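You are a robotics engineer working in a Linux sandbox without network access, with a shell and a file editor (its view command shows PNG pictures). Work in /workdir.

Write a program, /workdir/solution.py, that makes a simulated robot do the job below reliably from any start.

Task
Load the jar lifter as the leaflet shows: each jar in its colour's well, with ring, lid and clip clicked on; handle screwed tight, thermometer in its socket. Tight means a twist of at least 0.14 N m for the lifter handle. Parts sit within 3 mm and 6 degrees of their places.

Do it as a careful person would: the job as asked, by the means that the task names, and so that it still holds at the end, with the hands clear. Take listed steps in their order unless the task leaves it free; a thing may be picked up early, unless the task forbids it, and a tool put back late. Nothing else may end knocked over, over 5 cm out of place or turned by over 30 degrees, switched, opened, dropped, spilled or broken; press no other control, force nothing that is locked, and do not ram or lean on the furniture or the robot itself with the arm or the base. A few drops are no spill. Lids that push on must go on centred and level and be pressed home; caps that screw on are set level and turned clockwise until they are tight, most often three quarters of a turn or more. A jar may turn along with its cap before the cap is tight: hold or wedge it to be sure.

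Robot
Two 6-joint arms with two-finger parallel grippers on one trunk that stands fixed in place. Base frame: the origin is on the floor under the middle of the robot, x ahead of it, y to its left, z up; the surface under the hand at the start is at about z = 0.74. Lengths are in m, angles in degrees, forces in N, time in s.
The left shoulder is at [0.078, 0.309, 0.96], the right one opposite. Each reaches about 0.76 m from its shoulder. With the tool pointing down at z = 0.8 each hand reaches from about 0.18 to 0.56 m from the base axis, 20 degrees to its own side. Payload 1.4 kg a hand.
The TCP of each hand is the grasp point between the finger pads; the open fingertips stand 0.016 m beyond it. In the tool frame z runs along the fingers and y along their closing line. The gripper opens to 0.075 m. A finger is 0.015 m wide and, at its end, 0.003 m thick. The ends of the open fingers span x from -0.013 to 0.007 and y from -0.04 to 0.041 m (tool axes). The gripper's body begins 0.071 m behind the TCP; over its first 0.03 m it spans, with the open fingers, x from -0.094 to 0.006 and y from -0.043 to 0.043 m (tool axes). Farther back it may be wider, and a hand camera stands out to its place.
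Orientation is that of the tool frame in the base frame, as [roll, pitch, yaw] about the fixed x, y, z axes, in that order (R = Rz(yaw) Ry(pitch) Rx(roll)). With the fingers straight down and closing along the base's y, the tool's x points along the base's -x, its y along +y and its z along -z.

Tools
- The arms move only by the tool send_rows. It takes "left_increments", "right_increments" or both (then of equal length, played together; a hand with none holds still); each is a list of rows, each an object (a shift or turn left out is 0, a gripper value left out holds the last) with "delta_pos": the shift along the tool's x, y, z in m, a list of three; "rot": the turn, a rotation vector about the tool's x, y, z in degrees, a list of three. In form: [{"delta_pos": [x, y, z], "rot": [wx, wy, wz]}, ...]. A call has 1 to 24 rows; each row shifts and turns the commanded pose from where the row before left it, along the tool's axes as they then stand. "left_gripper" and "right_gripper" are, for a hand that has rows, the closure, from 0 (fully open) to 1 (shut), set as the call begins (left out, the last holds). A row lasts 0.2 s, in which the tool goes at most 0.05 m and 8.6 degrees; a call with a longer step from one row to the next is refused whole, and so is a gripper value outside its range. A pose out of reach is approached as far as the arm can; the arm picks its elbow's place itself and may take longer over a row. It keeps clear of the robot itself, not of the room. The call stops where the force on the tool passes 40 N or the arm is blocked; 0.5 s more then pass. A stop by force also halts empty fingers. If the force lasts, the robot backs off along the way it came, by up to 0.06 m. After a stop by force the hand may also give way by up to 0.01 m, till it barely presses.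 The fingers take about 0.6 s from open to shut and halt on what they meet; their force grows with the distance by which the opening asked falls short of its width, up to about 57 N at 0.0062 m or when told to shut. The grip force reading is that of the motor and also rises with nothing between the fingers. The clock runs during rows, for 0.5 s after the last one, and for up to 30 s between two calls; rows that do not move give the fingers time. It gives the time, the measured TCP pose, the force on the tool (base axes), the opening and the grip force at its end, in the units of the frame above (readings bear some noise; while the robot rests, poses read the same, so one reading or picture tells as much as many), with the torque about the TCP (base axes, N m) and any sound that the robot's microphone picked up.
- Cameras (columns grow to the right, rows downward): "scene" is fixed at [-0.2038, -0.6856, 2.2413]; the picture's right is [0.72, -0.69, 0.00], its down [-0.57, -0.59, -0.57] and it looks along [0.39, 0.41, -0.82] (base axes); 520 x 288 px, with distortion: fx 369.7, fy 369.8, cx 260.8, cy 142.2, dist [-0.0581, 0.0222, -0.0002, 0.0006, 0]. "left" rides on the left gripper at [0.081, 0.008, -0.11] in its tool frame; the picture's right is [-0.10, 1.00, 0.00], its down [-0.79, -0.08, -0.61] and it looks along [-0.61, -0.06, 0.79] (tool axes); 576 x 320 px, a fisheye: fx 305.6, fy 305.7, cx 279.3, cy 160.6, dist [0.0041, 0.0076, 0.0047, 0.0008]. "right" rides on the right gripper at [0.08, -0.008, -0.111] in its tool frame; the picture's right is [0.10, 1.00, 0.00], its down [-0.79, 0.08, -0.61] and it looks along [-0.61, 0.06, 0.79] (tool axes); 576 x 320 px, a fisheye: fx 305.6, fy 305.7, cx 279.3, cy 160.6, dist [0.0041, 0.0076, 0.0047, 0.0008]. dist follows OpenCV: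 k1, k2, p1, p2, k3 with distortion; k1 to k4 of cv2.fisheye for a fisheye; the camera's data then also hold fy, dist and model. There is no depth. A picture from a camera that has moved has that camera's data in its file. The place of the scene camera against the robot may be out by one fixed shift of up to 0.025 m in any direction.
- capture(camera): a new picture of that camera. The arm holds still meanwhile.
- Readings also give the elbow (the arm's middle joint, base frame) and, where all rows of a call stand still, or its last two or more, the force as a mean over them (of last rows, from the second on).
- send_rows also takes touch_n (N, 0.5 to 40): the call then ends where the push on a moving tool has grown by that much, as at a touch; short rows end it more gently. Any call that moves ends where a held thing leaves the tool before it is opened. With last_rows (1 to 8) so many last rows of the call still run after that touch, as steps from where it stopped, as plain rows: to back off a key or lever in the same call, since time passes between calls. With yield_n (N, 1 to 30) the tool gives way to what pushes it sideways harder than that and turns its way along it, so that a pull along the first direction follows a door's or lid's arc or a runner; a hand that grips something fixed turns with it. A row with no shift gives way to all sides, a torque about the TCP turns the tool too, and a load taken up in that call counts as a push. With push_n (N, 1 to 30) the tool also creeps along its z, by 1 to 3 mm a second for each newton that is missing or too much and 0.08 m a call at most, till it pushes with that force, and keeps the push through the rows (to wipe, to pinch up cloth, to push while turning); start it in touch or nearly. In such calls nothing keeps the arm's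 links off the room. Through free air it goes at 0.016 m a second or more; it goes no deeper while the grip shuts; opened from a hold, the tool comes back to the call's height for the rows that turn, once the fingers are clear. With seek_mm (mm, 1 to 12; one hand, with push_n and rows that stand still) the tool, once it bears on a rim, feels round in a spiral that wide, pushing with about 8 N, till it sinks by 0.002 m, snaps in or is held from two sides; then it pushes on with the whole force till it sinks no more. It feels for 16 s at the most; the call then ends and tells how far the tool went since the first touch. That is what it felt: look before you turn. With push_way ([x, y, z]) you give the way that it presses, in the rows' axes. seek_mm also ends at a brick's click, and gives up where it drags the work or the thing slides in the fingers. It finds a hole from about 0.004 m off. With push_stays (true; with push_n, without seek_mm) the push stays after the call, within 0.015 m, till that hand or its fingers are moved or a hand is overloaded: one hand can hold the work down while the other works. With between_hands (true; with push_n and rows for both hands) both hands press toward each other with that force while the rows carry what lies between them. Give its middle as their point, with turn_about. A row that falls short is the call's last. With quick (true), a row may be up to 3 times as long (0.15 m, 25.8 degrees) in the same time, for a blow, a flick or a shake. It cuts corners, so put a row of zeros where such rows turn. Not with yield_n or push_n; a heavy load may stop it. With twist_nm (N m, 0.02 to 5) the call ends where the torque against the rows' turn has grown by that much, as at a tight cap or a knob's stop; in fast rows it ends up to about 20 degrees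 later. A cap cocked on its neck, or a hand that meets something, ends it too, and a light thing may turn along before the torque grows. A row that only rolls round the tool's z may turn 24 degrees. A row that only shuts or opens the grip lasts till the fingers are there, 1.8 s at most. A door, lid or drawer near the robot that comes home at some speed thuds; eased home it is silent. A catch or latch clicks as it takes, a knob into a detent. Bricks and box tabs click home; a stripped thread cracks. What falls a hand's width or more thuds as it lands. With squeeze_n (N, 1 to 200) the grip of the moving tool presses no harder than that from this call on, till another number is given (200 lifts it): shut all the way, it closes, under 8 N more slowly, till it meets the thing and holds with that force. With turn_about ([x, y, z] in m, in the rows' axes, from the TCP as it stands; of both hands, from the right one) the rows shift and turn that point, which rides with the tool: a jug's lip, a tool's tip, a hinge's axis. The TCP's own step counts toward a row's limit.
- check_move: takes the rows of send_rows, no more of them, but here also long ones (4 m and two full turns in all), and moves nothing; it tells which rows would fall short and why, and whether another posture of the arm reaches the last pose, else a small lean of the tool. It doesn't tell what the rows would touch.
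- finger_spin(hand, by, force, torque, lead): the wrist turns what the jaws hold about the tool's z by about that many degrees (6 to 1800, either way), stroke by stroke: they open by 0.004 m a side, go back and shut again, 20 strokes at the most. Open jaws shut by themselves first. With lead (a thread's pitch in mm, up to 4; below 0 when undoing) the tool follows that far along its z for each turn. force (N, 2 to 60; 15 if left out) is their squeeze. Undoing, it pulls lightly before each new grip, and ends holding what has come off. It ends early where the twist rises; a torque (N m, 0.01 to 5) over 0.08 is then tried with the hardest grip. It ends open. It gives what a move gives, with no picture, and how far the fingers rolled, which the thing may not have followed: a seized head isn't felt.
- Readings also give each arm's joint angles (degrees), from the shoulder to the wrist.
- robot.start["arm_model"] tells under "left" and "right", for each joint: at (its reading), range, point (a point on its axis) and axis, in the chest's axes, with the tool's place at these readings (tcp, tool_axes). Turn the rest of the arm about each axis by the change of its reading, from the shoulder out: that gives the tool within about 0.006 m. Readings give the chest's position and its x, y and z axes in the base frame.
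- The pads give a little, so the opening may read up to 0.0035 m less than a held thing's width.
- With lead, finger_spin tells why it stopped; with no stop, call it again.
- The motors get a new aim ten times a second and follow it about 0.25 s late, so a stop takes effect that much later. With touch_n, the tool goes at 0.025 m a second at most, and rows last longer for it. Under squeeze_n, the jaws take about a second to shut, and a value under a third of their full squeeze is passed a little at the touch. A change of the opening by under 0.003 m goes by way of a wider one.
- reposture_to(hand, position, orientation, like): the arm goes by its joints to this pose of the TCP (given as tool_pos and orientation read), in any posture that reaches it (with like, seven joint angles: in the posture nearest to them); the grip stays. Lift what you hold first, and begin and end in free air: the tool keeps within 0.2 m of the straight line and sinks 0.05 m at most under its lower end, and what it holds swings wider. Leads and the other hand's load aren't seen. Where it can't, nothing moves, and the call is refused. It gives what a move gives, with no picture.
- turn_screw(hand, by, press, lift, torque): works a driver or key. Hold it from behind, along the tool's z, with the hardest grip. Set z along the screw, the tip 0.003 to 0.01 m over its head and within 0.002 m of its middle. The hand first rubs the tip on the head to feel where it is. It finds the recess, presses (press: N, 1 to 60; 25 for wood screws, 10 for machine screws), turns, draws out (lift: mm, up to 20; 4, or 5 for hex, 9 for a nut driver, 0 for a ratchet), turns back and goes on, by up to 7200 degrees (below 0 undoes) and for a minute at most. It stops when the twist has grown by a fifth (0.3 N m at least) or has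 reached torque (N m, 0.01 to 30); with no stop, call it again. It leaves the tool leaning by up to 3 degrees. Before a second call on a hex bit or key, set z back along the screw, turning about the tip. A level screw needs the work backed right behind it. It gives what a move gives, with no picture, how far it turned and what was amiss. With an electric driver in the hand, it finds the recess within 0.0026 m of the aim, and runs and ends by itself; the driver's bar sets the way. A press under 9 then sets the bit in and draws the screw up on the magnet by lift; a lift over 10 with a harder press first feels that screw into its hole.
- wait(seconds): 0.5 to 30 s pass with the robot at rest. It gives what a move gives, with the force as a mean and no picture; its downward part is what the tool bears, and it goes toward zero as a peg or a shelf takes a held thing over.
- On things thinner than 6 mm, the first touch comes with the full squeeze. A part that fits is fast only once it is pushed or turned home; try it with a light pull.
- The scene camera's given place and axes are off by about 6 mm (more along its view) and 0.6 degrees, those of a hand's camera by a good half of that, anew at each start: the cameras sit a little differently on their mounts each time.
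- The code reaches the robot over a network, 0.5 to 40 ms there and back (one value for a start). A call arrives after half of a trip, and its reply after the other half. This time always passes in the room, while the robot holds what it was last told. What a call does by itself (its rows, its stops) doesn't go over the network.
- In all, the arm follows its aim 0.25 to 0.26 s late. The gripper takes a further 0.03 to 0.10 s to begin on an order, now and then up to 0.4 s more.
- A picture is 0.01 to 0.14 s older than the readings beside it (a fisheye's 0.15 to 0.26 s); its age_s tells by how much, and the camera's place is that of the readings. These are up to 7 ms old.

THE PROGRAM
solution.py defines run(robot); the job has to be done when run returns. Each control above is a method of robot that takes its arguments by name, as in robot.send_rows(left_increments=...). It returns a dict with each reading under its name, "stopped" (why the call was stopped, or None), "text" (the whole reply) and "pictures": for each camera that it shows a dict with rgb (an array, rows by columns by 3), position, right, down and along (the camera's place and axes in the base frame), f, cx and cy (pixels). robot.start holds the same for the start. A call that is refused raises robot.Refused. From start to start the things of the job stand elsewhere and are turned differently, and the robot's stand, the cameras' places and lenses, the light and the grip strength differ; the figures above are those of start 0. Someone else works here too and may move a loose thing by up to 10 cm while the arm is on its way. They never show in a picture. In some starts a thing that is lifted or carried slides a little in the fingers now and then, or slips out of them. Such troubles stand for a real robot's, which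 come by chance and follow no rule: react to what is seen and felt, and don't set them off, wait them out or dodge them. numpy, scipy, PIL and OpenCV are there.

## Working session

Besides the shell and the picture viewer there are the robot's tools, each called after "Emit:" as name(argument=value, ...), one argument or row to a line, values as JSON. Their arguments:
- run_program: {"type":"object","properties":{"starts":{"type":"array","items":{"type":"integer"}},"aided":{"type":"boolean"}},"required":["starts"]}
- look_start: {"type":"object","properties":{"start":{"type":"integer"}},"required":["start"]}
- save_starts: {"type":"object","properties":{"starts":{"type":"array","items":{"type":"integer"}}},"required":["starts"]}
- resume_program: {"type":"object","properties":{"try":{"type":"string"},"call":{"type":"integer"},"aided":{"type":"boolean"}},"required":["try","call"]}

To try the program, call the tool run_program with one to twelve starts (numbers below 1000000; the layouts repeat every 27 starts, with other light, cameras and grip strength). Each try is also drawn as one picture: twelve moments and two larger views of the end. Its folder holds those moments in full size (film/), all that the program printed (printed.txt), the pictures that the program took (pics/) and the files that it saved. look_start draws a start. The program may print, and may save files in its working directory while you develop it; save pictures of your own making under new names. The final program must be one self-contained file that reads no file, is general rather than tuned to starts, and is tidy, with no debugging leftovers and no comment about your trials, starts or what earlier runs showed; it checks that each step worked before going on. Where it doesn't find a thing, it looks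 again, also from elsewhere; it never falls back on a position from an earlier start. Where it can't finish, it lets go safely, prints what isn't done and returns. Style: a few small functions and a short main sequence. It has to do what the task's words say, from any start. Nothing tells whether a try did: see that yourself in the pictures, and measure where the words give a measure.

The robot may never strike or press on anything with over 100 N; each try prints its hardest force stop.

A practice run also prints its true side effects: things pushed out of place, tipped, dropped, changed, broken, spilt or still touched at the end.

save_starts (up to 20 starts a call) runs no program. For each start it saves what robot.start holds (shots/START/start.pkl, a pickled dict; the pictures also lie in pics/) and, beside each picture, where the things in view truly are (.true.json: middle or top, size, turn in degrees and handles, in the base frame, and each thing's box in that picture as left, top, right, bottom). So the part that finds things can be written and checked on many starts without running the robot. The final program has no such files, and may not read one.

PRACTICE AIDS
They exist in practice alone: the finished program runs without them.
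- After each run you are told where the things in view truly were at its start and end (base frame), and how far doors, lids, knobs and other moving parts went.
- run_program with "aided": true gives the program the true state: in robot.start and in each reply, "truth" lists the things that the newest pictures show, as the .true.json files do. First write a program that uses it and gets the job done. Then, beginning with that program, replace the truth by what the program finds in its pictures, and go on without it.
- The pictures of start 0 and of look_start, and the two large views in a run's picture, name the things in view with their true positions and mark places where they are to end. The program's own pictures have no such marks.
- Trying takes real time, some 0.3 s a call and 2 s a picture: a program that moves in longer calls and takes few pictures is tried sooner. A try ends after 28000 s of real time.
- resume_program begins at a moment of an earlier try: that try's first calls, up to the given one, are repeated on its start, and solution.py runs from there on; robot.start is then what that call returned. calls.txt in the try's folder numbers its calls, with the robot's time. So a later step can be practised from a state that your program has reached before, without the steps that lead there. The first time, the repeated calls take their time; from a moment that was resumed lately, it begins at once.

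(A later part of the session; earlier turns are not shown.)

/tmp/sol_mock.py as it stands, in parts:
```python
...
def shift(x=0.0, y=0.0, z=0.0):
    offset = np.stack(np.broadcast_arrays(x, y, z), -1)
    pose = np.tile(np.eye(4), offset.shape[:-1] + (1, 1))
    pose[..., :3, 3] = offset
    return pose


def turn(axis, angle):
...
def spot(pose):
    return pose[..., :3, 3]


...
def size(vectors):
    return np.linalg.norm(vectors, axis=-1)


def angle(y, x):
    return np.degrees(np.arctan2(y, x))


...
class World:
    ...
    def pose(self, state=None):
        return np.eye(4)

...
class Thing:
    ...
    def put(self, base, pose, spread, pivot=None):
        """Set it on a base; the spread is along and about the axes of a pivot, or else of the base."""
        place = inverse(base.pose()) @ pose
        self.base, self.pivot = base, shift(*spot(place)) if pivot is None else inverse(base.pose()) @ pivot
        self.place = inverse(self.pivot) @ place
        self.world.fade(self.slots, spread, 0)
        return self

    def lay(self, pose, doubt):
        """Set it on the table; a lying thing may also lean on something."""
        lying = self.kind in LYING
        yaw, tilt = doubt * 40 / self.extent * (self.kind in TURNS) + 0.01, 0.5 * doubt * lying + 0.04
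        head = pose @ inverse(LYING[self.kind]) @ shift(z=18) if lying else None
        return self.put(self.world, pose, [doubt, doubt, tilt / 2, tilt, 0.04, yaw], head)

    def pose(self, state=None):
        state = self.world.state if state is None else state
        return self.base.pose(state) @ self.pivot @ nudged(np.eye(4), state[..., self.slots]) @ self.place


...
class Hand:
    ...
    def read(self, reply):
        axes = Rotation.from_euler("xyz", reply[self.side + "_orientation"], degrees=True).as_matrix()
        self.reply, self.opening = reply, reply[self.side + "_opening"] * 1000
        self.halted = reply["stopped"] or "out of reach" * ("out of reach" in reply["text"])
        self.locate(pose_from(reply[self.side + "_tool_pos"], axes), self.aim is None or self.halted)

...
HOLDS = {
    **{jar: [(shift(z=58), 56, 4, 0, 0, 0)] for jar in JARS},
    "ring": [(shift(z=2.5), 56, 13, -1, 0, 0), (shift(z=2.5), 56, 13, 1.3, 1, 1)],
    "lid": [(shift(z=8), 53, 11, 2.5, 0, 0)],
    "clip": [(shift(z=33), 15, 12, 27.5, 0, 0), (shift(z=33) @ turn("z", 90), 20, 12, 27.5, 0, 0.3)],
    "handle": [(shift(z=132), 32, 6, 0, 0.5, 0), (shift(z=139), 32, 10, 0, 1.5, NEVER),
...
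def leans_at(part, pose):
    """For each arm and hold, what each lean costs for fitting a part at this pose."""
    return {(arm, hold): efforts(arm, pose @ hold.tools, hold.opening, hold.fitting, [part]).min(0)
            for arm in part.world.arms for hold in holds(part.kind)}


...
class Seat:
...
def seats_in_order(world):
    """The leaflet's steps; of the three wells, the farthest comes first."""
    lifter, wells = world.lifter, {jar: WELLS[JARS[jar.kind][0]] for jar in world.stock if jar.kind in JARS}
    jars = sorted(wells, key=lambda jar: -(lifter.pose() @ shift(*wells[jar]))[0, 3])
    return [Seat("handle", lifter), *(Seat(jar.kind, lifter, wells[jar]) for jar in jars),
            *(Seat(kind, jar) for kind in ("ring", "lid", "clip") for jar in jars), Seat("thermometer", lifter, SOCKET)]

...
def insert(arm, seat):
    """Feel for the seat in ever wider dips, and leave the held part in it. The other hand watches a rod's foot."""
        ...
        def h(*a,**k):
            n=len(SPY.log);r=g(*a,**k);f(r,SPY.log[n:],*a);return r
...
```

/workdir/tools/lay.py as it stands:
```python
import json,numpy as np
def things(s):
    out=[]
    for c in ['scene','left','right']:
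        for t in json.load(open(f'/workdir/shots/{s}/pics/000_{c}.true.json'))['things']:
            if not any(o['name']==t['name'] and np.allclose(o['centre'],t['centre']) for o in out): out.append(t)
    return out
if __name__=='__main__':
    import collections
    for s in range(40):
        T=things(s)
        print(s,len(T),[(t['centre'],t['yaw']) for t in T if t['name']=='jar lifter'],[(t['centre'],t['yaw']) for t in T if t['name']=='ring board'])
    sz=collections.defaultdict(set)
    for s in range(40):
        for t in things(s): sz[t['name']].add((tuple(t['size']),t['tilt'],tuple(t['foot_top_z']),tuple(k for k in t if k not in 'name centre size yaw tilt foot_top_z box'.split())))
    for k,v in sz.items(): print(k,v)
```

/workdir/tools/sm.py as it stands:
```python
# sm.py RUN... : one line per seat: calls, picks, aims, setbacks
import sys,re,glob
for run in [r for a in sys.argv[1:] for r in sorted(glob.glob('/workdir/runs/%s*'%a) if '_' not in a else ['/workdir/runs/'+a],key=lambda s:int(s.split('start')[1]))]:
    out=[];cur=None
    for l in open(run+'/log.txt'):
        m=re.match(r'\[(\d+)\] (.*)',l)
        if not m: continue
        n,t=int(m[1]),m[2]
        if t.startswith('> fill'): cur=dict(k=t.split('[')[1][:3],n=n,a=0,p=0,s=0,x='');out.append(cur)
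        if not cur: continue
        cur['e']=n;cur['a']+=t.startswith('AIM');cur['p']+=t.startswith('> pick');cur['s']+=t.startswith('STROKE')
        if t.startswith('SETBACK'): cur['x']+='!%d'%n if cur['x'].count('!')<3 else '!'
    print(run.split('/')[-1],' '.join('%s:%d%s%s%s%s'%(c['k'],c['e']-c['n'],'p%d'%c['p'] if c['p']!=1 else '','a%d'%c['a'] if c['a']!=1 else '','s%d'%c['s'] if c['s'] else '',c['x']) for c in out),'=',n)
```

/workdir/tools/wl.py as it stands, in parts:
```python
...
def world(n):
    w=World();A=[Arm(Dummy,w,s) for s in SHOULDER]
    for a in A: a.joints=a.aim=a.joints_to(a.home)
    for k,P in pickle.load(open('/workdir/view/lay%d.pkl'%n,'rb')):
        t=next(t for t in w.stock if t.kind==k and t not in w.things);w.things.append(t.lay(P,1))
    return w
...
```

```bash
cd /workdir && cat tools/mock2.py; cat exp/common.py; cat tools/g1.py tools/par.sh tools/plot2.py tools/sub.py; tail -20 /tmp/mock1/log.txt | cut -c1-150; tail -12 /tmp/mock3/log.txt | cut -c1-150
```

```text
# logic test: layout known, vision always agrees, fingers stop on the part. mock2.py N
import os,sys;sys.path.insert(0,'/workdir/tools')
from mock import *
def build(n,d):
    m=Mock(n);os.system('rm -rf '+d);os.makedirs(d);os.chdir(d);g={};exec(compile(open(os.environ.get('SOL','/workdir/solution.py')).read(),os.environ.get('SOL','/workdir/solution.py'),'exec'),g)
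    lay=pickle.load(open('/workdir/view/lay%d.pkl'%n,'rb'))
    def survey(w):
        if w.lifter in w.things: return
        for k,P in lay:
            t=next(t for t in w.stock if t.kind==k and t not in w.things);w.things.append(t.lay(P,1))
    g.update(calibrate=lambda w:None,survey=survey,sight=lambda p,t:True,freeze=lambda w:{})
    ins=g['instrument']
    def instrument():
        ins();g['sight']=lambda p,t:True;ct=g['catch_thread'];g['catch_thread']=lambda *a:ct(*a) or True;g['Seat'].holds=lambda s,p:True;g['Arm'].look=lambda s,*t:[True]*len(t);g['watch']=lambda *a:None
    g['instrument']=instrument;rows=m.send_rows;m.width={}
    def send_rows(**kw):
        r=rows(**kw);w=g['SPY'].w;r['heard']='snap';r['left_torque']=r['right_torque']=[0,0,.3]
        for a in w.arms:
            if kw.get(a.side+'_gripper')==1:
                y=np.arange(-37,37,.5)
                for z in (8,12,15):
                    p=g['moved'](a.pose(),np.c_[0*y-2,y,0*y+z]);r[a.side+'_opening']=max(r[a.side+'_opening'],*[(t.gap(g['moved'](np.linalg.inv(t.pose()),p))<0).sum()/2000 for t in w.things if t.kind in g['HOLDS']])
        return r
    m.send_rows=send_rows;return m,g
if __name__=='__main__':
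    m,g=build(int(sys.argv[1]),'/tmp/mock'+sys.argv[1]);g['run'](m);print('mock',sys.argv[1],m.n,m.r['time'])

exec(open('/workdir/tools/wl.py').read())
n,k=sys.argv[1].split(':');w=world(int(n));t=max((t for t in w.loose() if t.kind.startswith(k)),key=rad);out=[]
for skip in ([t],w.loose()):
  o=[]
  for h,row in zip(holds(t.kind),HOLDS[t.kind]):
    c,a=min(((efforts(a,t.pose()@h.tools,h.opening,0*h.carrying,skip),a) for a in w.arms),key=lambda x:x[0].min())
    if np.isfinite(c.min()):
        T=t.pose()@h.tools.reshape(-1,4,4)[c.argmin()];q=a.joints_to(T)
        o.append((c.min()+(h.width in(24,13))*1.5,'w%dz%d c%.1f cant%.0f j3 %.0f rm%.0f'%(h.width,row[0][2,3],c.min(),np.degrees(np.arcsin(abs(T[2,1]))),q[2],a.room(q,h.opening,(a.other.body,*skip)))))
  out.append(', '.join(s for c,s in sorted(o)[:3 if len(skip)==1 else 2]))
print(n,k,'r%d'%rad(t),' || '.join(out))
#!/bin/bash
# par.sh script args... : run script once per arg, two at a time, output in order
s=$1;shift;d=$(mktemp -d);printf '%s\n' "$@" | xargs -P2 -I{} sh -c "python3 $s {} > $d/{} 2>&1";for a in "$@";do cat $d/$a;done;rm -r $d
exec(open('/workdir/tools/wl.py').read())
COL=dict(grey=(170,170,170),green=(0,180,0),orange=(0,140,255),apricot=(0,140,255),purple=(130,0,100),red=(0,0,255),gold=(0,210,210),black=(0,0,0),steel=(255,120,0),brown=(60,100,150),any=(90,90,90),glass=(230,220,200))
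def plot(w,title,S=.36):
    P=lambda p:np.c_[240-p[:,1]*S,330-p[:,0]*S].round().astype(np.int32)
    im=np.full((320,480,3),255,np.uint8)
    for s in SHOULDER.values():
        c=tuple(P(s[None])[0].tolist());cv2.circle(im,c,4,(0,0,0),-1)
        for r in(480,650): cv2.circle(im,c,int(r*S),(220,220,220),1)
    for t in sorted(w.things,key=lambda t:t.pose()[2,3]):
        if t.kind=='hand':continue
        for s in t.solids: cv2.fillConvexPoly(im,cv2.convexHull(P(moved(t.pose(),np.vstack([s.skin,s.edges(np.ones(3))[:,:3]])))),COL[s.paint] if t.kind!='shelf' else (235,235,235))
    cv2.putText(im,str(title),(5,20),0,0.7,(0,0,0),2);cv2.rectangle(im,(0,0),(479,319),(0,0,0),1);return im
if __name__=='__main__': mont([plot(world(int(n)),n) for n in sys.argv[1:]],'view/a.png',4,1.0)
def sub(f,a,b):
    f=f if '/' in f else __import__('glob').glob('/workdir/src/%s_*.py'%f)[0]
    s=open(f).read();assert s.count(a)==1,(f,a,s.count(a));open(f,'w').write(s.replace(a,b))
[59] > fill [gooseberry jar/lift]
[59] > recover 
[68] > survey 
[68] > recover 
[76] > survey 
[76] > recover 
[84] > survey 
[84] > recover 
[92] > survey 
[92] > recover 
[100] > survey 
[100] > recover 
[108] > survey 
[108] > recover 
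[116] > survey 
[116] > recover 
[124] > survey 
[124] < fill F
[124] > clear_away 
[140] cpu 36.25
[91] > survey 
[91] > recover 
[99] > survey 
[99] > recover 
[107] > survey 
[107] > recover 
[115] > survey 
[115] > recover 
[123] > survey 
[123] < fill F
[123] > clear_away 
[139] cpu 24.89
```

View /workdir/start0/pics/000_scene.png

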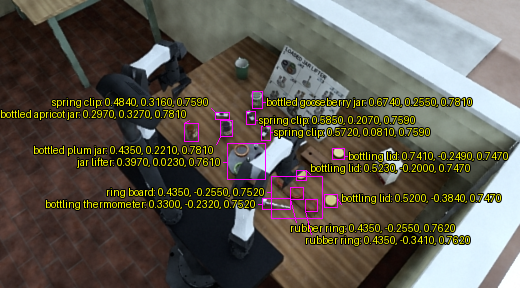

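```bash
cd /workdir && ls runs/023_start7 | head -20; ls runs/023_start7/film; ls view | head -50
```

```text
calls.txt
film
film.png
log.pkl
log.txt
pics
printed.txt
snap0006.pkl
snap0008.pkl
snap0010.pkl
snap0012.pkl
snap0014.pkl
snap0016.pkl
snap0018.pkl
snap0023.pkl
snap0025.pkl
snap0027.pkl
snap0029.pkl
snap0031.pkl
snap0033.pkl
00_0s.png
01_68s.png
02_137s.png
03_259s.png
04_419s.png
05_657s.png
06_1005s.png
07_1239s.png
08_1526s.png
09_1877s.png
10_2310s.png
11_2731s.png
a.png
b.png
cal.pkl
cal2.pkl
fits.pkl
kin.pkl
lay0.pkl
lay1.pkl
lay10.pkl
lay11.pkl
lay12.pkl
lay13.pkl
lay14.pkl
lay15.pkl
lay16.pkl
lay17.pkl
lay18.pkl
lay19.pkl
lay2.pkl
lay20.pkl
lay21.pkl
lay22.pkl
lay23.pkl
lay24.pkl
lay25.pkl
lay26.pkl
lay3.pkl
lay4.pkl
lay5.pkl
lay6.pkl
lay7.pkl
lay8.pkl
lay9.pkl
lay_a.png
lay_b.png
lif.pkl
mounts.pkl
r4.png
r5.png
tints.pkl
wood.pkl
```

```bash
cd /workdir && cat tools/wl.py tools/mock.py && python3 tools/plot2.py 0 1 2 3 5 6 9 10 12 15 17 18 19 20 21 22
```

```text
exec(open('/workdir/tools/core.py').read())
LAYS=sorted(int(f.split('lay')[-1][:-4]) for f in glob.glob('/workdir/view/lay[0-9]*.pkl'))
def world(n):
    w=World();A=[Arm(Dummy,w,s) for s in SHOULDER]
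    for a in A: a.joints=a.aim=a.joints_to(a.home)
    for k,P in pickle.load(open('/workdir/view/lay%d.pkl'%n,'rb')):
        t=next(t for t in w.stock if t.kind==k and t not in w.things);w.things.append(t.lay(P,1))
    return w
def rad(t): return min(size((spot(t.pose()@shift(z=125*(t.kind in LYING)))-s)[:2]) for s in SHOULDER.values())
# kinematic stand-in for the robot (with joint deadband): catches crashes and refused rows before a real run
import os;os.environ['OMP_NUM_THREADS']=os.environ['OPENBLAS_NUM_THREADS']='1'
import sys,pickle,numpy as np
from scipy.spatial.transform import Rotation as Ro
G={};exec(open('/workdir/src/a_geom.py').read(),G)
B=np.array([0.3, 0.75, 0.3, 0.4, 0.3, 0.3])
class Mock:
    class Refused(Exception): pass
    def __init__(s,n):
        sys.path.insert(0,'/workdir/tools');from lay import things
        s.start=pickle.load(open(f'/workdir/shots/{n}/start.pkl','rb'));s.start['truth']=things(n);s.r=dict(s.start,text='time');s.n=s.pics=0;s.r['left_mean force']=s.r['right_mean force']=[0,0,0];s.r['stopped']=s.start['stopped']=None;s.start.pop('time');s.cmd={};s.q={}
        for h in('left','right'):
            T=G['shift'](*np.array(s.r[h+'_tool_pos'])*1000-[0,0,740]);T[:3,:3]=Ro.from_euler('xyz',s.r[h+'_orientation'],degrees=True).as_matrix();s.cmd[h]=T;s.q[h]=G['joints_for'](h,T)
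    def send_rows(s,**kw):
        s.r=dict(s.r);s.n+=1
        for h in('left','right'):
            rows=kw.get(h+'_increments')
            if rows is None: continue
            assert 1<=len(rows)<=24
            TT=[]
            for r in rows:
                d,w=r.get('delta_pos',[0]*3),r.get('rot',[0]*3);assert np.linalg.norm(d)<=.05 and np.linalg.norm(w)<=8.6,r
                M=np.eye(4);M[:3,3]=np.array(d)*1000;M[:3,:3]=Ro.from_rotvec(w,degrees=True).as_matrix();s.cmd[h]=s.cmd[h]@M;TT.append(s.cmd[h])
            for a in G['joints_for'](h,np.array(TT)): s.q[h]=s.q[h].clip(a-B,a+B)
            T=G['frames'](h,s.q[h])[6]
            s.r[h+'_tool_pos']=list((T[:3,3]+[0,0,740])/1000);s.r[h+'_orientation']=list(Ro.from_matrix(T[:3,:3]).as_euler('xyz',degrees=True));s.r['time']+=.5+.2*len(rows)
            if h+'_gripper' in kw: assert 0<=kw[h+'_gripper']<=1;s.r[h+'_opening']=.075*(1-kw[h+'_gripper'])
        return s.r
    def wait(s,seconds): s.n+=1;return s.r
    def capture(s,camera):
        s.n+=1;s.pics+=1;k=1 if camera=='left' else -1;C=G['frames'](camera,s.q[camera])[6]@G['shift'](80.3,7.9*k,-110.8)@G['turn']('z',90+5.6*k)@G['turn']('x',-37.74)
        return dict(s.start,pictures={camera:dict(s.start['pictures'][camera],position=(C[:3,3]+[0,0,740])/1000,right=C[:3,0],down=C[:3,1],along=C[:3,2],rgb=s.start['pictures'][camera]['rgb']*0+90)})
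if __name__=='__main__':
    m=Mock(int(sys.argv[1]));os.system('rm -rf /tmp/mock');os.makedirs('/tmp/mock');os.chdir('/tmp/mock');g={};exec(compile(open('/workdir/solution.py').read(),'/workdir/solution.py','exec'),g);g['run'](m);print('mock ok',m.n,m.r['time'])
```

View /workdir/view/a.png

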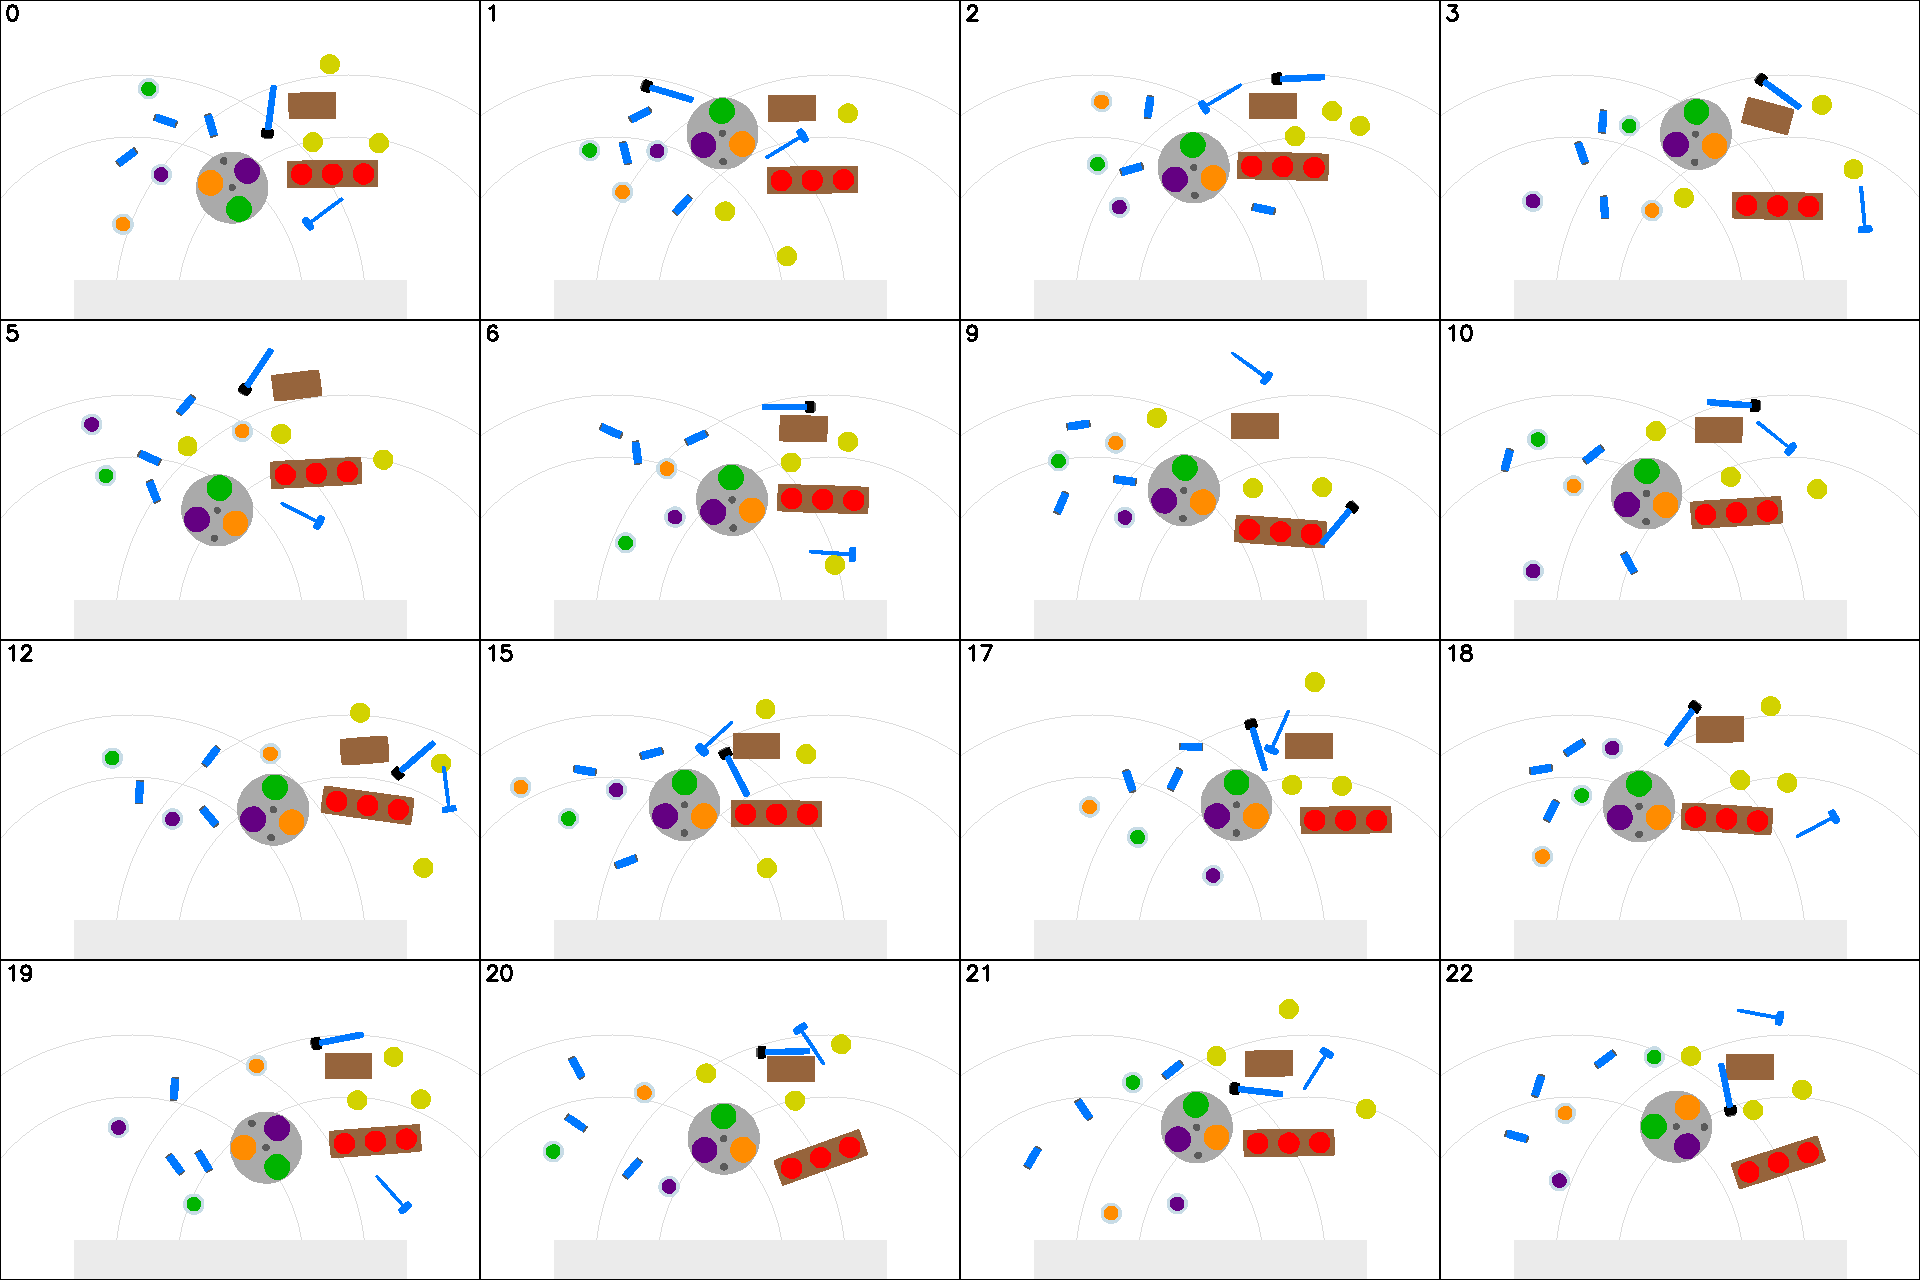

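View /workdir/runs/023_start7/film.png

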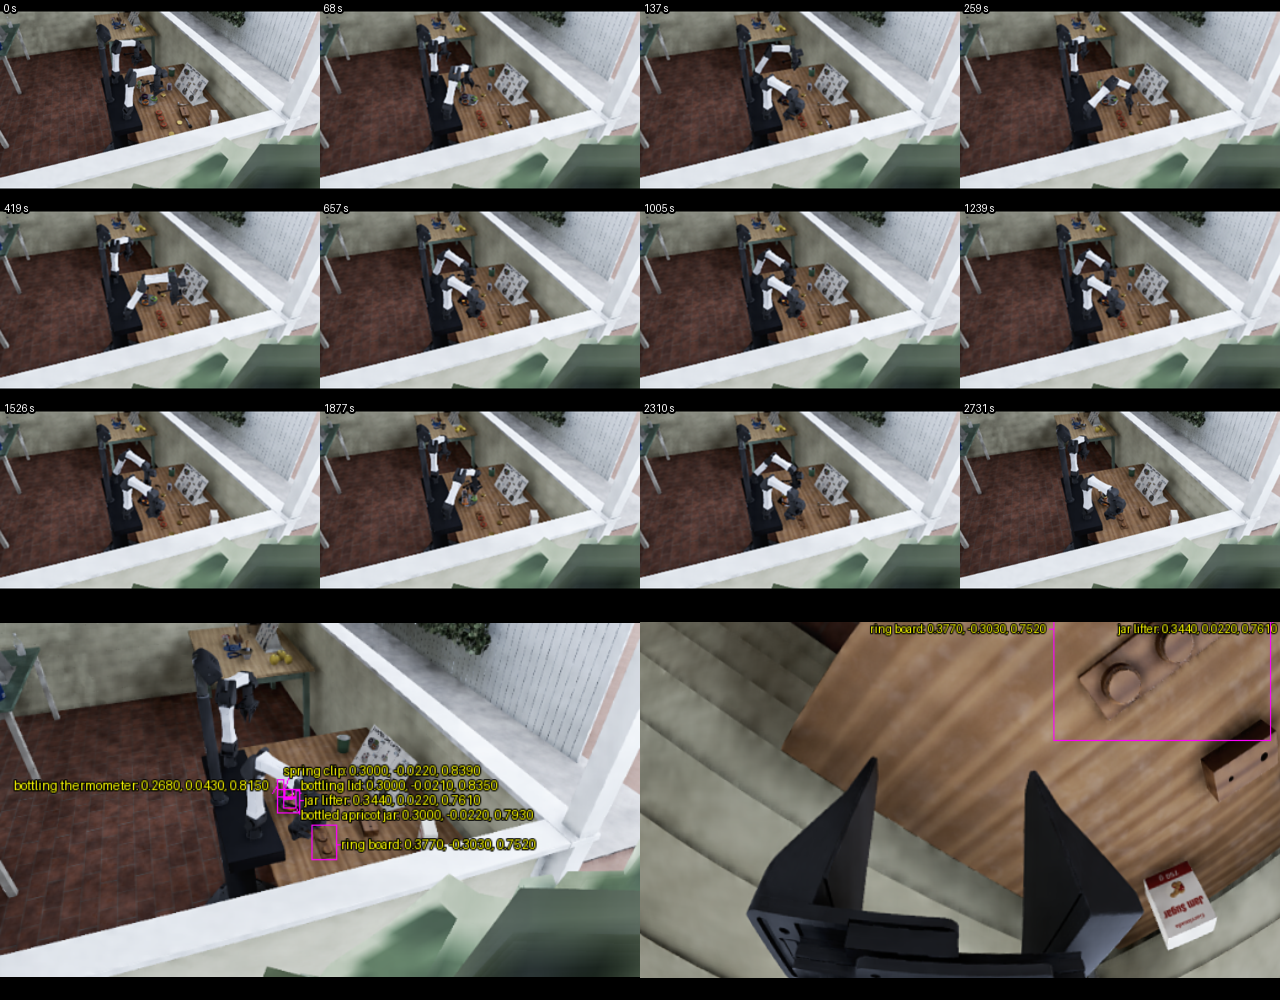

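```bash
cd /workdir && cat > tools/s1.py <<'E'
# seat feasibility per layout: least cost of each seat (everything loose removed)
exec(open('/workdir/tools/wl.py').read())
a=sys.argv[1].split(':');w=world(int(a[0]));L=w.lifter
if len(a)>1: L.lay(shift(float(a[1]),float(a[2]))@turn('z',float(a[3])),1)
w.things=[t for t in w.things if t.kind not in HOLDS and (len(a)==1 or t.kind not in('block','board'))]
out=[]
for s in seats_in_order(w):
    p=next(t for t in w.stock if t.kind==s.kind and t not in w.things)
    le=leans_at(p,s.pose());(arm,h),c=min(le.items(),key=lambda kv:kv[1].min())
    T=h.tools[0,c.argmin()];out.append('%s %s%.1f/%.0f'%(s.kind[:2],arm.side[0],c.min(),angle(size(T[:2,2]),-T[2,2])))
    w.things.append(p.put(s.base,s.pose(),0.01))
print(sys.argv[1],spot(L.pose())[:2].round(),'%.0f'%angle(L.pose()[1,0],L.pose()[0,0]),' '.join(out))
E
tools/par.sh tools/s1.py 1 3 4 6 7 8 9 10 11 13 14 16 22 23 24 25 26; python3 tools/sm.py 023; grep -m3 "find lifter" runs/023_start1/log.txt
```

```text
1 [548.0  -6.0] -89 ha r0.5/35 go linf/10 ap r0.2/10 pl l0.3/10 ri linf/10 ri r0.2/20 ri l0.2/20 li linf/10 li r0.2/20 li l0.2/20 cl linf/10 cl r0.6/20 cl l0.6/30 th r0.2/21
3 [545.0 -42.0] -92 ha r0.3/28 go linf/10 pl l0.4/30 ap r0.1/10 ri linf/10 ri l0.2/20 ri r0.2/15 li linf/10 li l0.3/20 li r0.2/15 cl linf/10 cl l0.7/35 cl r0.5/25 th r0.1/14
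4 [447.0 141.0] -95 ha l0.1/14 go l0.1/10 pl l0.0/0 ap l0.0/0 ri l0.1/10 ri l0.1/0 ri l0.1/0 li l0.2/15 li l0.1/0 li l0.1/0 cl l0.5/10 cl l0.1/0 cl l0.2/5 th l0.0/7
6 [418.0 -32.0] -88 ha r0.1/14 go r0.1/10 ap r0.0/5 pl l0.1/10 ri r0.1/15 ri r0.1/5 ri r0.1/10 li r0.2/15 li r0.1/5 li l0.1/10 cl r0.5/25 cl l0.3/20 cl r0.3/15 th r0.1/7
7 [346.0  25.0] -102 ha l0.1/14 go l0.1/5 pl l0.0/5 ap l0.0/0 ri l0.1/10 ri l0.1/0 ri l0.1/0 li l0.1/10 li l0.1/0 li l0.1/5 cl r0.3/15 cl r0.3/15 cl l0.2/5 th l0.0/7
8 [ 462.0 -101.0] -90 ha r0.1/14 go r0.2/10 pl r0.1/5 ap r0.0/0 ri r0.1/15 ri r0.1/10 ri r0.1/0 li r0.2/15 li r0.1/10 li r0.1/0 cl r0.6/20 cl r0.3/10 cl r0.3/5 th r0.0/7
9 [445.0  46.0] -92 ha l0.2/14 go l0.4/15 pl l0.0/5 ap r0.1/5 ri l0.2/15 ri l0.1/5 ri l0.1/10 li l0.2/15 li l0.1/5 li r0.1/10 cl l0.6/30 cl l0.4/25 cl l0.3/15 th l0.1/7
10 [436.0  94.0] -91 ha l0.1/14 go l0.1/10 pl l0.0/5 ap l0.0/5 ri l0.1/15 ri l0.1/0 ri l0.1/5 li l0.2/15 li l0.1/0 li l0.1/10 cl l0.5/20 cl l0.3/10 cl l0.2/10 th l0.0/7
11 [466.0  -9.0] -90 ha r0.2/21 go r0.8/20 ap r0.0/5 pl l0.0/5 ri r0.3/25 ri r0.1/5 ri l0.1/5 li r0.3/25 li r0.1/10 li l0.1/10 cl r0.8/25 cl r0.4/25 cl r0.4/20 th r0.1/14
13 [439.0 -39.0] -92 ha r0.2/14 go r0.2/15 pl l0.1/5 ap r0.0/5 ri r0.2/15 ri l0.1/5 ri r0.1/5 li r0.2/15 li l0.1/10 li r0.1/5 cl r0.5/25 cl r0.3/15 cl r0.4/25 th r0.1/7
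14 [446.0  11.0] -92 ha l0.2/21 go l0.7/15 pl l0.0/5 ap r0.1/5 ri l0.2/20 ri l0.1/5 ri r0.1/5 li l0.2/20 li l0.1/10 li r0.1/10 cl r0.6/30 cl r0.4/20 cl l0.3/20 th l0.1/14
16 [475.0 126.0] -112 ha l0.1/14 go l0.3/15 pl l0.0/0 ap l0.0/0 ri l0.2/15 ri l0.1/0 ri l0.1/0 li l0.2/15 li l0.1/5 li l0.1/5 cl l0.6/20 cl l0.2/0 cl l0.3/5 th l0.0/7
22 [455.0  12.0] -1 ha l0.2/21 ap r0.4/15 go l0.1/0 pl r0.1/10 ri r0.2/20 ri l0.1/5 ri l0.2/10 li r0.3/20 li l0.2/10 li r0.1/10 cl r0.4/25 cl l0.2/10 cl r0.4/25 th r0.1/14
23 [491.0  96.0] -88 ha l0.2/21 go l0.6/15 ap l0.1/10 pl l0.0/5 ri l0.2/20 ri l0.2/15 ri l0.1/5 li l0.2/20 li l0.2/15 li l0.1/5 cl l0.7/25 cl l0.4/20 cl l0.3/10 th l0.1/7
24 [448.0 -18.0] 92 ha r0.2/21 pl r0.1/10 ap l0.2/10 go r0.0/5 ri r0.2/15 ri r0.2/20 ri r0.1/5 li r0.2/15 li r0.2/20 li r0.1/5 cl r0.4/25 cl l0.4/25 cl r0.2/10 th r0.3/28
25 [449.0  -6.0] 93 ha r0.2/21 pl r0.1/10 ap l0.2/10 go r0.0/5 ri r0.2/15 ri l0.2/10 ri r0.1/5 li r0.2/15 li l0.3/15 li r0.1/10 cl r0.5/25 cl l0.4/25 cl r0.2/10 th r0.3/28
26 [430.0 116.0] -81 ha l0.1/14 go l0.1/5 ap l0.0/5 pl l0.0/5 ri l0.1/10 ri l0.1/0 ri l0.1/5 li l0.1/10 li l0.1/10 li l0.1/5 cl l0.3/15 cl l0.2/10 cl l0.4/25 th l0.0/7
023_start1 han:509p2s29!500 goo:44 apr:48 plu:50 rin:209p2!784!886!894!!!!!!!! = 944
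023_start7 han:660p2a2s33!168!512 goo:65!748!756 plu:39 apr:30 rin:37 rin:31 rin:37 lid:38 lid:43 lid:51 cli:44 cli:43 cli:48 the:147p2a3 = 1381
023_start11 han:600p2a4s31!548 goo:121p2a3 plu:136p2a2!836 apr:95a4 rin:44 rin:33 rin:33 lid:51a2 lid:49 lid:58 cli:56 cli:71p2 cli:86p2 the:718p3a2!1517!1620!1722! = 2221
023_start23 han:333a0!100!137!173!!!!!! = 403
[5] find lifter T 0.82 err[-8.0 -10.5 -0.0] at[556 -7 21] t0/0.0 y-89
[19] find lifter T 0.85 err[-6.1 -6.8 -0.0] at[504 37 21] t0/0.0 y-81
[84] find lifter T 0.89 err[-4.7 -1.2 -0.0] at[504 37 21] t0/0.0 y-81
```

```bash
cd /workdir && tools/par.sh tools/s1.py 1:556:-7:-104 1:556:-7:-114 1:556:-7:-130 1:556:-7:-150 3:550:-42:-107 3:550:-42:-117 1:516:-28:-89 1:530:-42:-89 1:556:-52:-89 1:516:-28:-114 1:490:0:-90 1:510:0:-90 1:600:0:-150 1:600:0:-130 1:550:40:-115 1:550:40:-90; grep -i -A8 "side eff" runs/023_start7/printed.txt | head; python3 - <<'E'
import sys;sys.path.insert(0,'/workdir/tools')
from lay import things
for n in range(40):
    for t in things(n):
        if t['name']=='jar lifter': print(n,[round(1000*x) for x in t['centre'][:2]],round(t['yaw']),end='; ')
E
```

```text
1:556:-7:-104 [556.0  -7.0] -104 ha r0.5/35 go linf/10 pl l0.4/30 ap r0.2/10 ri r1.9/60 ri l0.3/25 ri r0.2/20 li r1.9/60 li l0.3/25 li r0.2/15 cl r1.4/55 cl l0.7/25 cl r0.4/25 th l0.2/21
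1:556:-7:-114 [556.0  -7.0] -114 ha r0.5/35 go r1.7/60 pl l0.5/35 ap r0.2/10 ri r1.6/60 ri l0.3/25 ri r0.2/20 li r1.6/60 li l0.4/25 li r0.2/15 cl r1.0/45 cl l0.7/25 cl r0.4/25 th l0.2/21
1:556:-7:-130 [556.0  -7.0] -130 ha r0.5/35 go r1.3/55 pl l0.6/35 ap r0.2/10 ri r1.1/50 ri l0.5/30 ri r0.2/20 li r1.1/50 li l0.5/30 li r0.2/15 cl r0.7/35 cl l0.8/30 cl r0.4/25 th l0.2/21
1:556:-7:-150 [556.0  -7.0] -150 ha r0.5/35 pl l0.8/45 go r0.8/45 ap r0.3/10 ri l0.7/40 ri r0.7/40 ri r0.2/20 li l0.7/40 li r0.7/40 li r0.2/20 cl l1.0/35 cl r0.5/30 cl r0.4/25 th l0.2/21
3:550:-42:-107 [550.0 -42.0] -107 ha r0.4/28 go r2.2/60 pl l0.5/35 ap r0.1/10 ri r1.7/60 ri l0.3/25 ri r0.2/15 li r1.8/60 li l0.3/25 li r0.2/15 cl r1.2/45 cl l0.7/25 cl r0.4/25 th r0.2/21
3:550:-42:-117 [550.0 -42.0] -117 ha r0.4/28 go r1.6/60 pl l0.5/35 ap r0.1/10 ri r1.3/55 ri l0.4/30 ri r0.2/15 li r1.4/55 li l0.4/30 li r0.2/15 cl r0.8/40 cl l0.8/25 cl r0.4/25 th r0.2/21
1:516:-28:-89 [516.0 -28.0] -89 ha r0.3/28 go linf/10 ap r0.1/5 pl l0.2/10 ri r1.8/30 ri r0.2/15 ri l0.2/15 li r0.7/30 li r0.2/15 li l0.2/15 cl l1.7/60 cl r0.4/25 cl l0.4/25 th r0.1/14
1:530:-42:-89 [530.0 -42.0] -89 ha r0.3/28 go linf/10 ap r0.1/5 pl l0.3/10 ri r1.9/30 ri r0.2/15 ri l0.2/20 li r0.8/30 li r0.2/15 li l0.2/20 cl linf/10 cl r0.5/10 cl l0.5/30 th r0.1/14
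1:556:-52:-89 [556.0 -52.0] -89 ha r0.4/28 go linf/10 ap r0.2/10 pl l0.4/30 ri linf/10 ri r0.2/15 ri l0.3/25 li linf/10 li r0.2/15 li l0.3/25 cl linf/10 cl r0.6/20 cl l0.8/35 th r0.2/14
1:516:-28:-114 [516.0 -28.0] -114 ha r0.3/28 go r1.4/55 pl l0.4/10 ap r0.1/10 ri r0.8/25 ri l0.2/20 ri r0.2/15 li r0.8/30 li l0.3/20 li r0.2/10 cl r0.7/35 cl l0.6/20 cl r0.4/25 th l0.1/14
1:490:0:-90 [490.0   0.0] -90 ha l0.3/21 go linf/10 ap r0.1/5 pl l0.1/5 ri r0.8/25 ri r0.2/10 ri l0.2/10 li r0.7/30 li r0.2/15 li l0.2/10 cl l1.0/30 cl r0.4/25 cl l0.4/25 th r0.1/14
1:510:0:-90 [510.0   0.0] -90 ha l0.3/28 go linf/10 ap r0.1/5 pl l0.1/5 ri linf/10 ri r0.2/15 ri l0.2/15 li r0.9/30 li r0.2/15 li l0.2/15 cl l1.6/60 cl r0.4/25 cl l0.4/25 th r0.1/14
1:600:0:-150 [600.0   0.0] -150 ha l0.7/42 pl l1.1/50 go r1.1/50 ap l0.4/30 ri l1.0/45 ri r1.0/45 ri r0.3/25 li l1.0/45 li r1.0/45 li r0.4/25 cl l1.3/45 cl r0.8/40 cl r0.5/30 th l0.3/28
1:600:0:-130 [600.0   0.0] -130 ha l0.7/42 go r1.6/60 pl l0.7/40 ap r0.4/30 ri r1.4/55 ri l0.7/40 ri r0.3/25 li r1.4/55 li l0.7/40 li r0.3/25 cl r1.1/45 cl l1.0/35 cl r0.5/25 th l0.3/28
1:550:40:-115 [550.0  40.0] -115 ha l0.4/28 go r1.7/60 pl l0.4/10 ap r0.4/30 ri r1.6/60 ri l0.3/20 ri r0.2/20 li r1.6/60 li l0.3/20 li r0.2/20 cl r1.2/50 cl l0.6/20 cl r0.4/25 th l0.1/14
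1:550:40:-90 [550.0  40.0] -90 ha l0.4/28 go linf/10 ap r0.4/30 pl l0.2/10 ri linf/10 ri r0.2/20 ri l0.2/15 li linf/10 li r0.3/20 li l0.2/15 cl linf/10 cl r0.7/35 cl l0.6/30 th l0.2/14
0 [397, 23] 108; 1 [556, -7] -89; 2 [453, 19] -88; 3 [548, -45] -92; 4 [447, 141] -95; 5 [392, 64] -96; 6 [423, -34] -88; 7 [346, 25] -102; 8 [460, -100] -90; 9 [445, 46] -92; 10 [446, 99] -90; 11 [463, -8] -90; 12 [447, -91] -94; 13 [456, -39] -92; 14 [446, 11] -92; 15 [460, 100] -90; 16 [475, 126] -112; 17 [460, -100] -90; 18 [455, 116] -90; 19 [397, -71] 120; 20 [431, -6] -89; 21 [452, 2] -88; 22 [455, 12] -1; 23 [504, 99] -88; 24 [457, -11] 93; 25 [465, -5] 93; 26 [430, 117] -81; 27 [397, 23] 108; 28 [556, -7] -89; 29 [453, 19] -88; 30 [548, -45] -92; 31 [447, 141] -95; 32 [392, 64] -96; 33 [423, -34] -88; 34 [346, 25] -102; 35 [460, -100] -90; 36 [445, 46] -92; 37 [446, 99] -90; 38 [463, -8] -90; 39 [447, -91] -94; 
```

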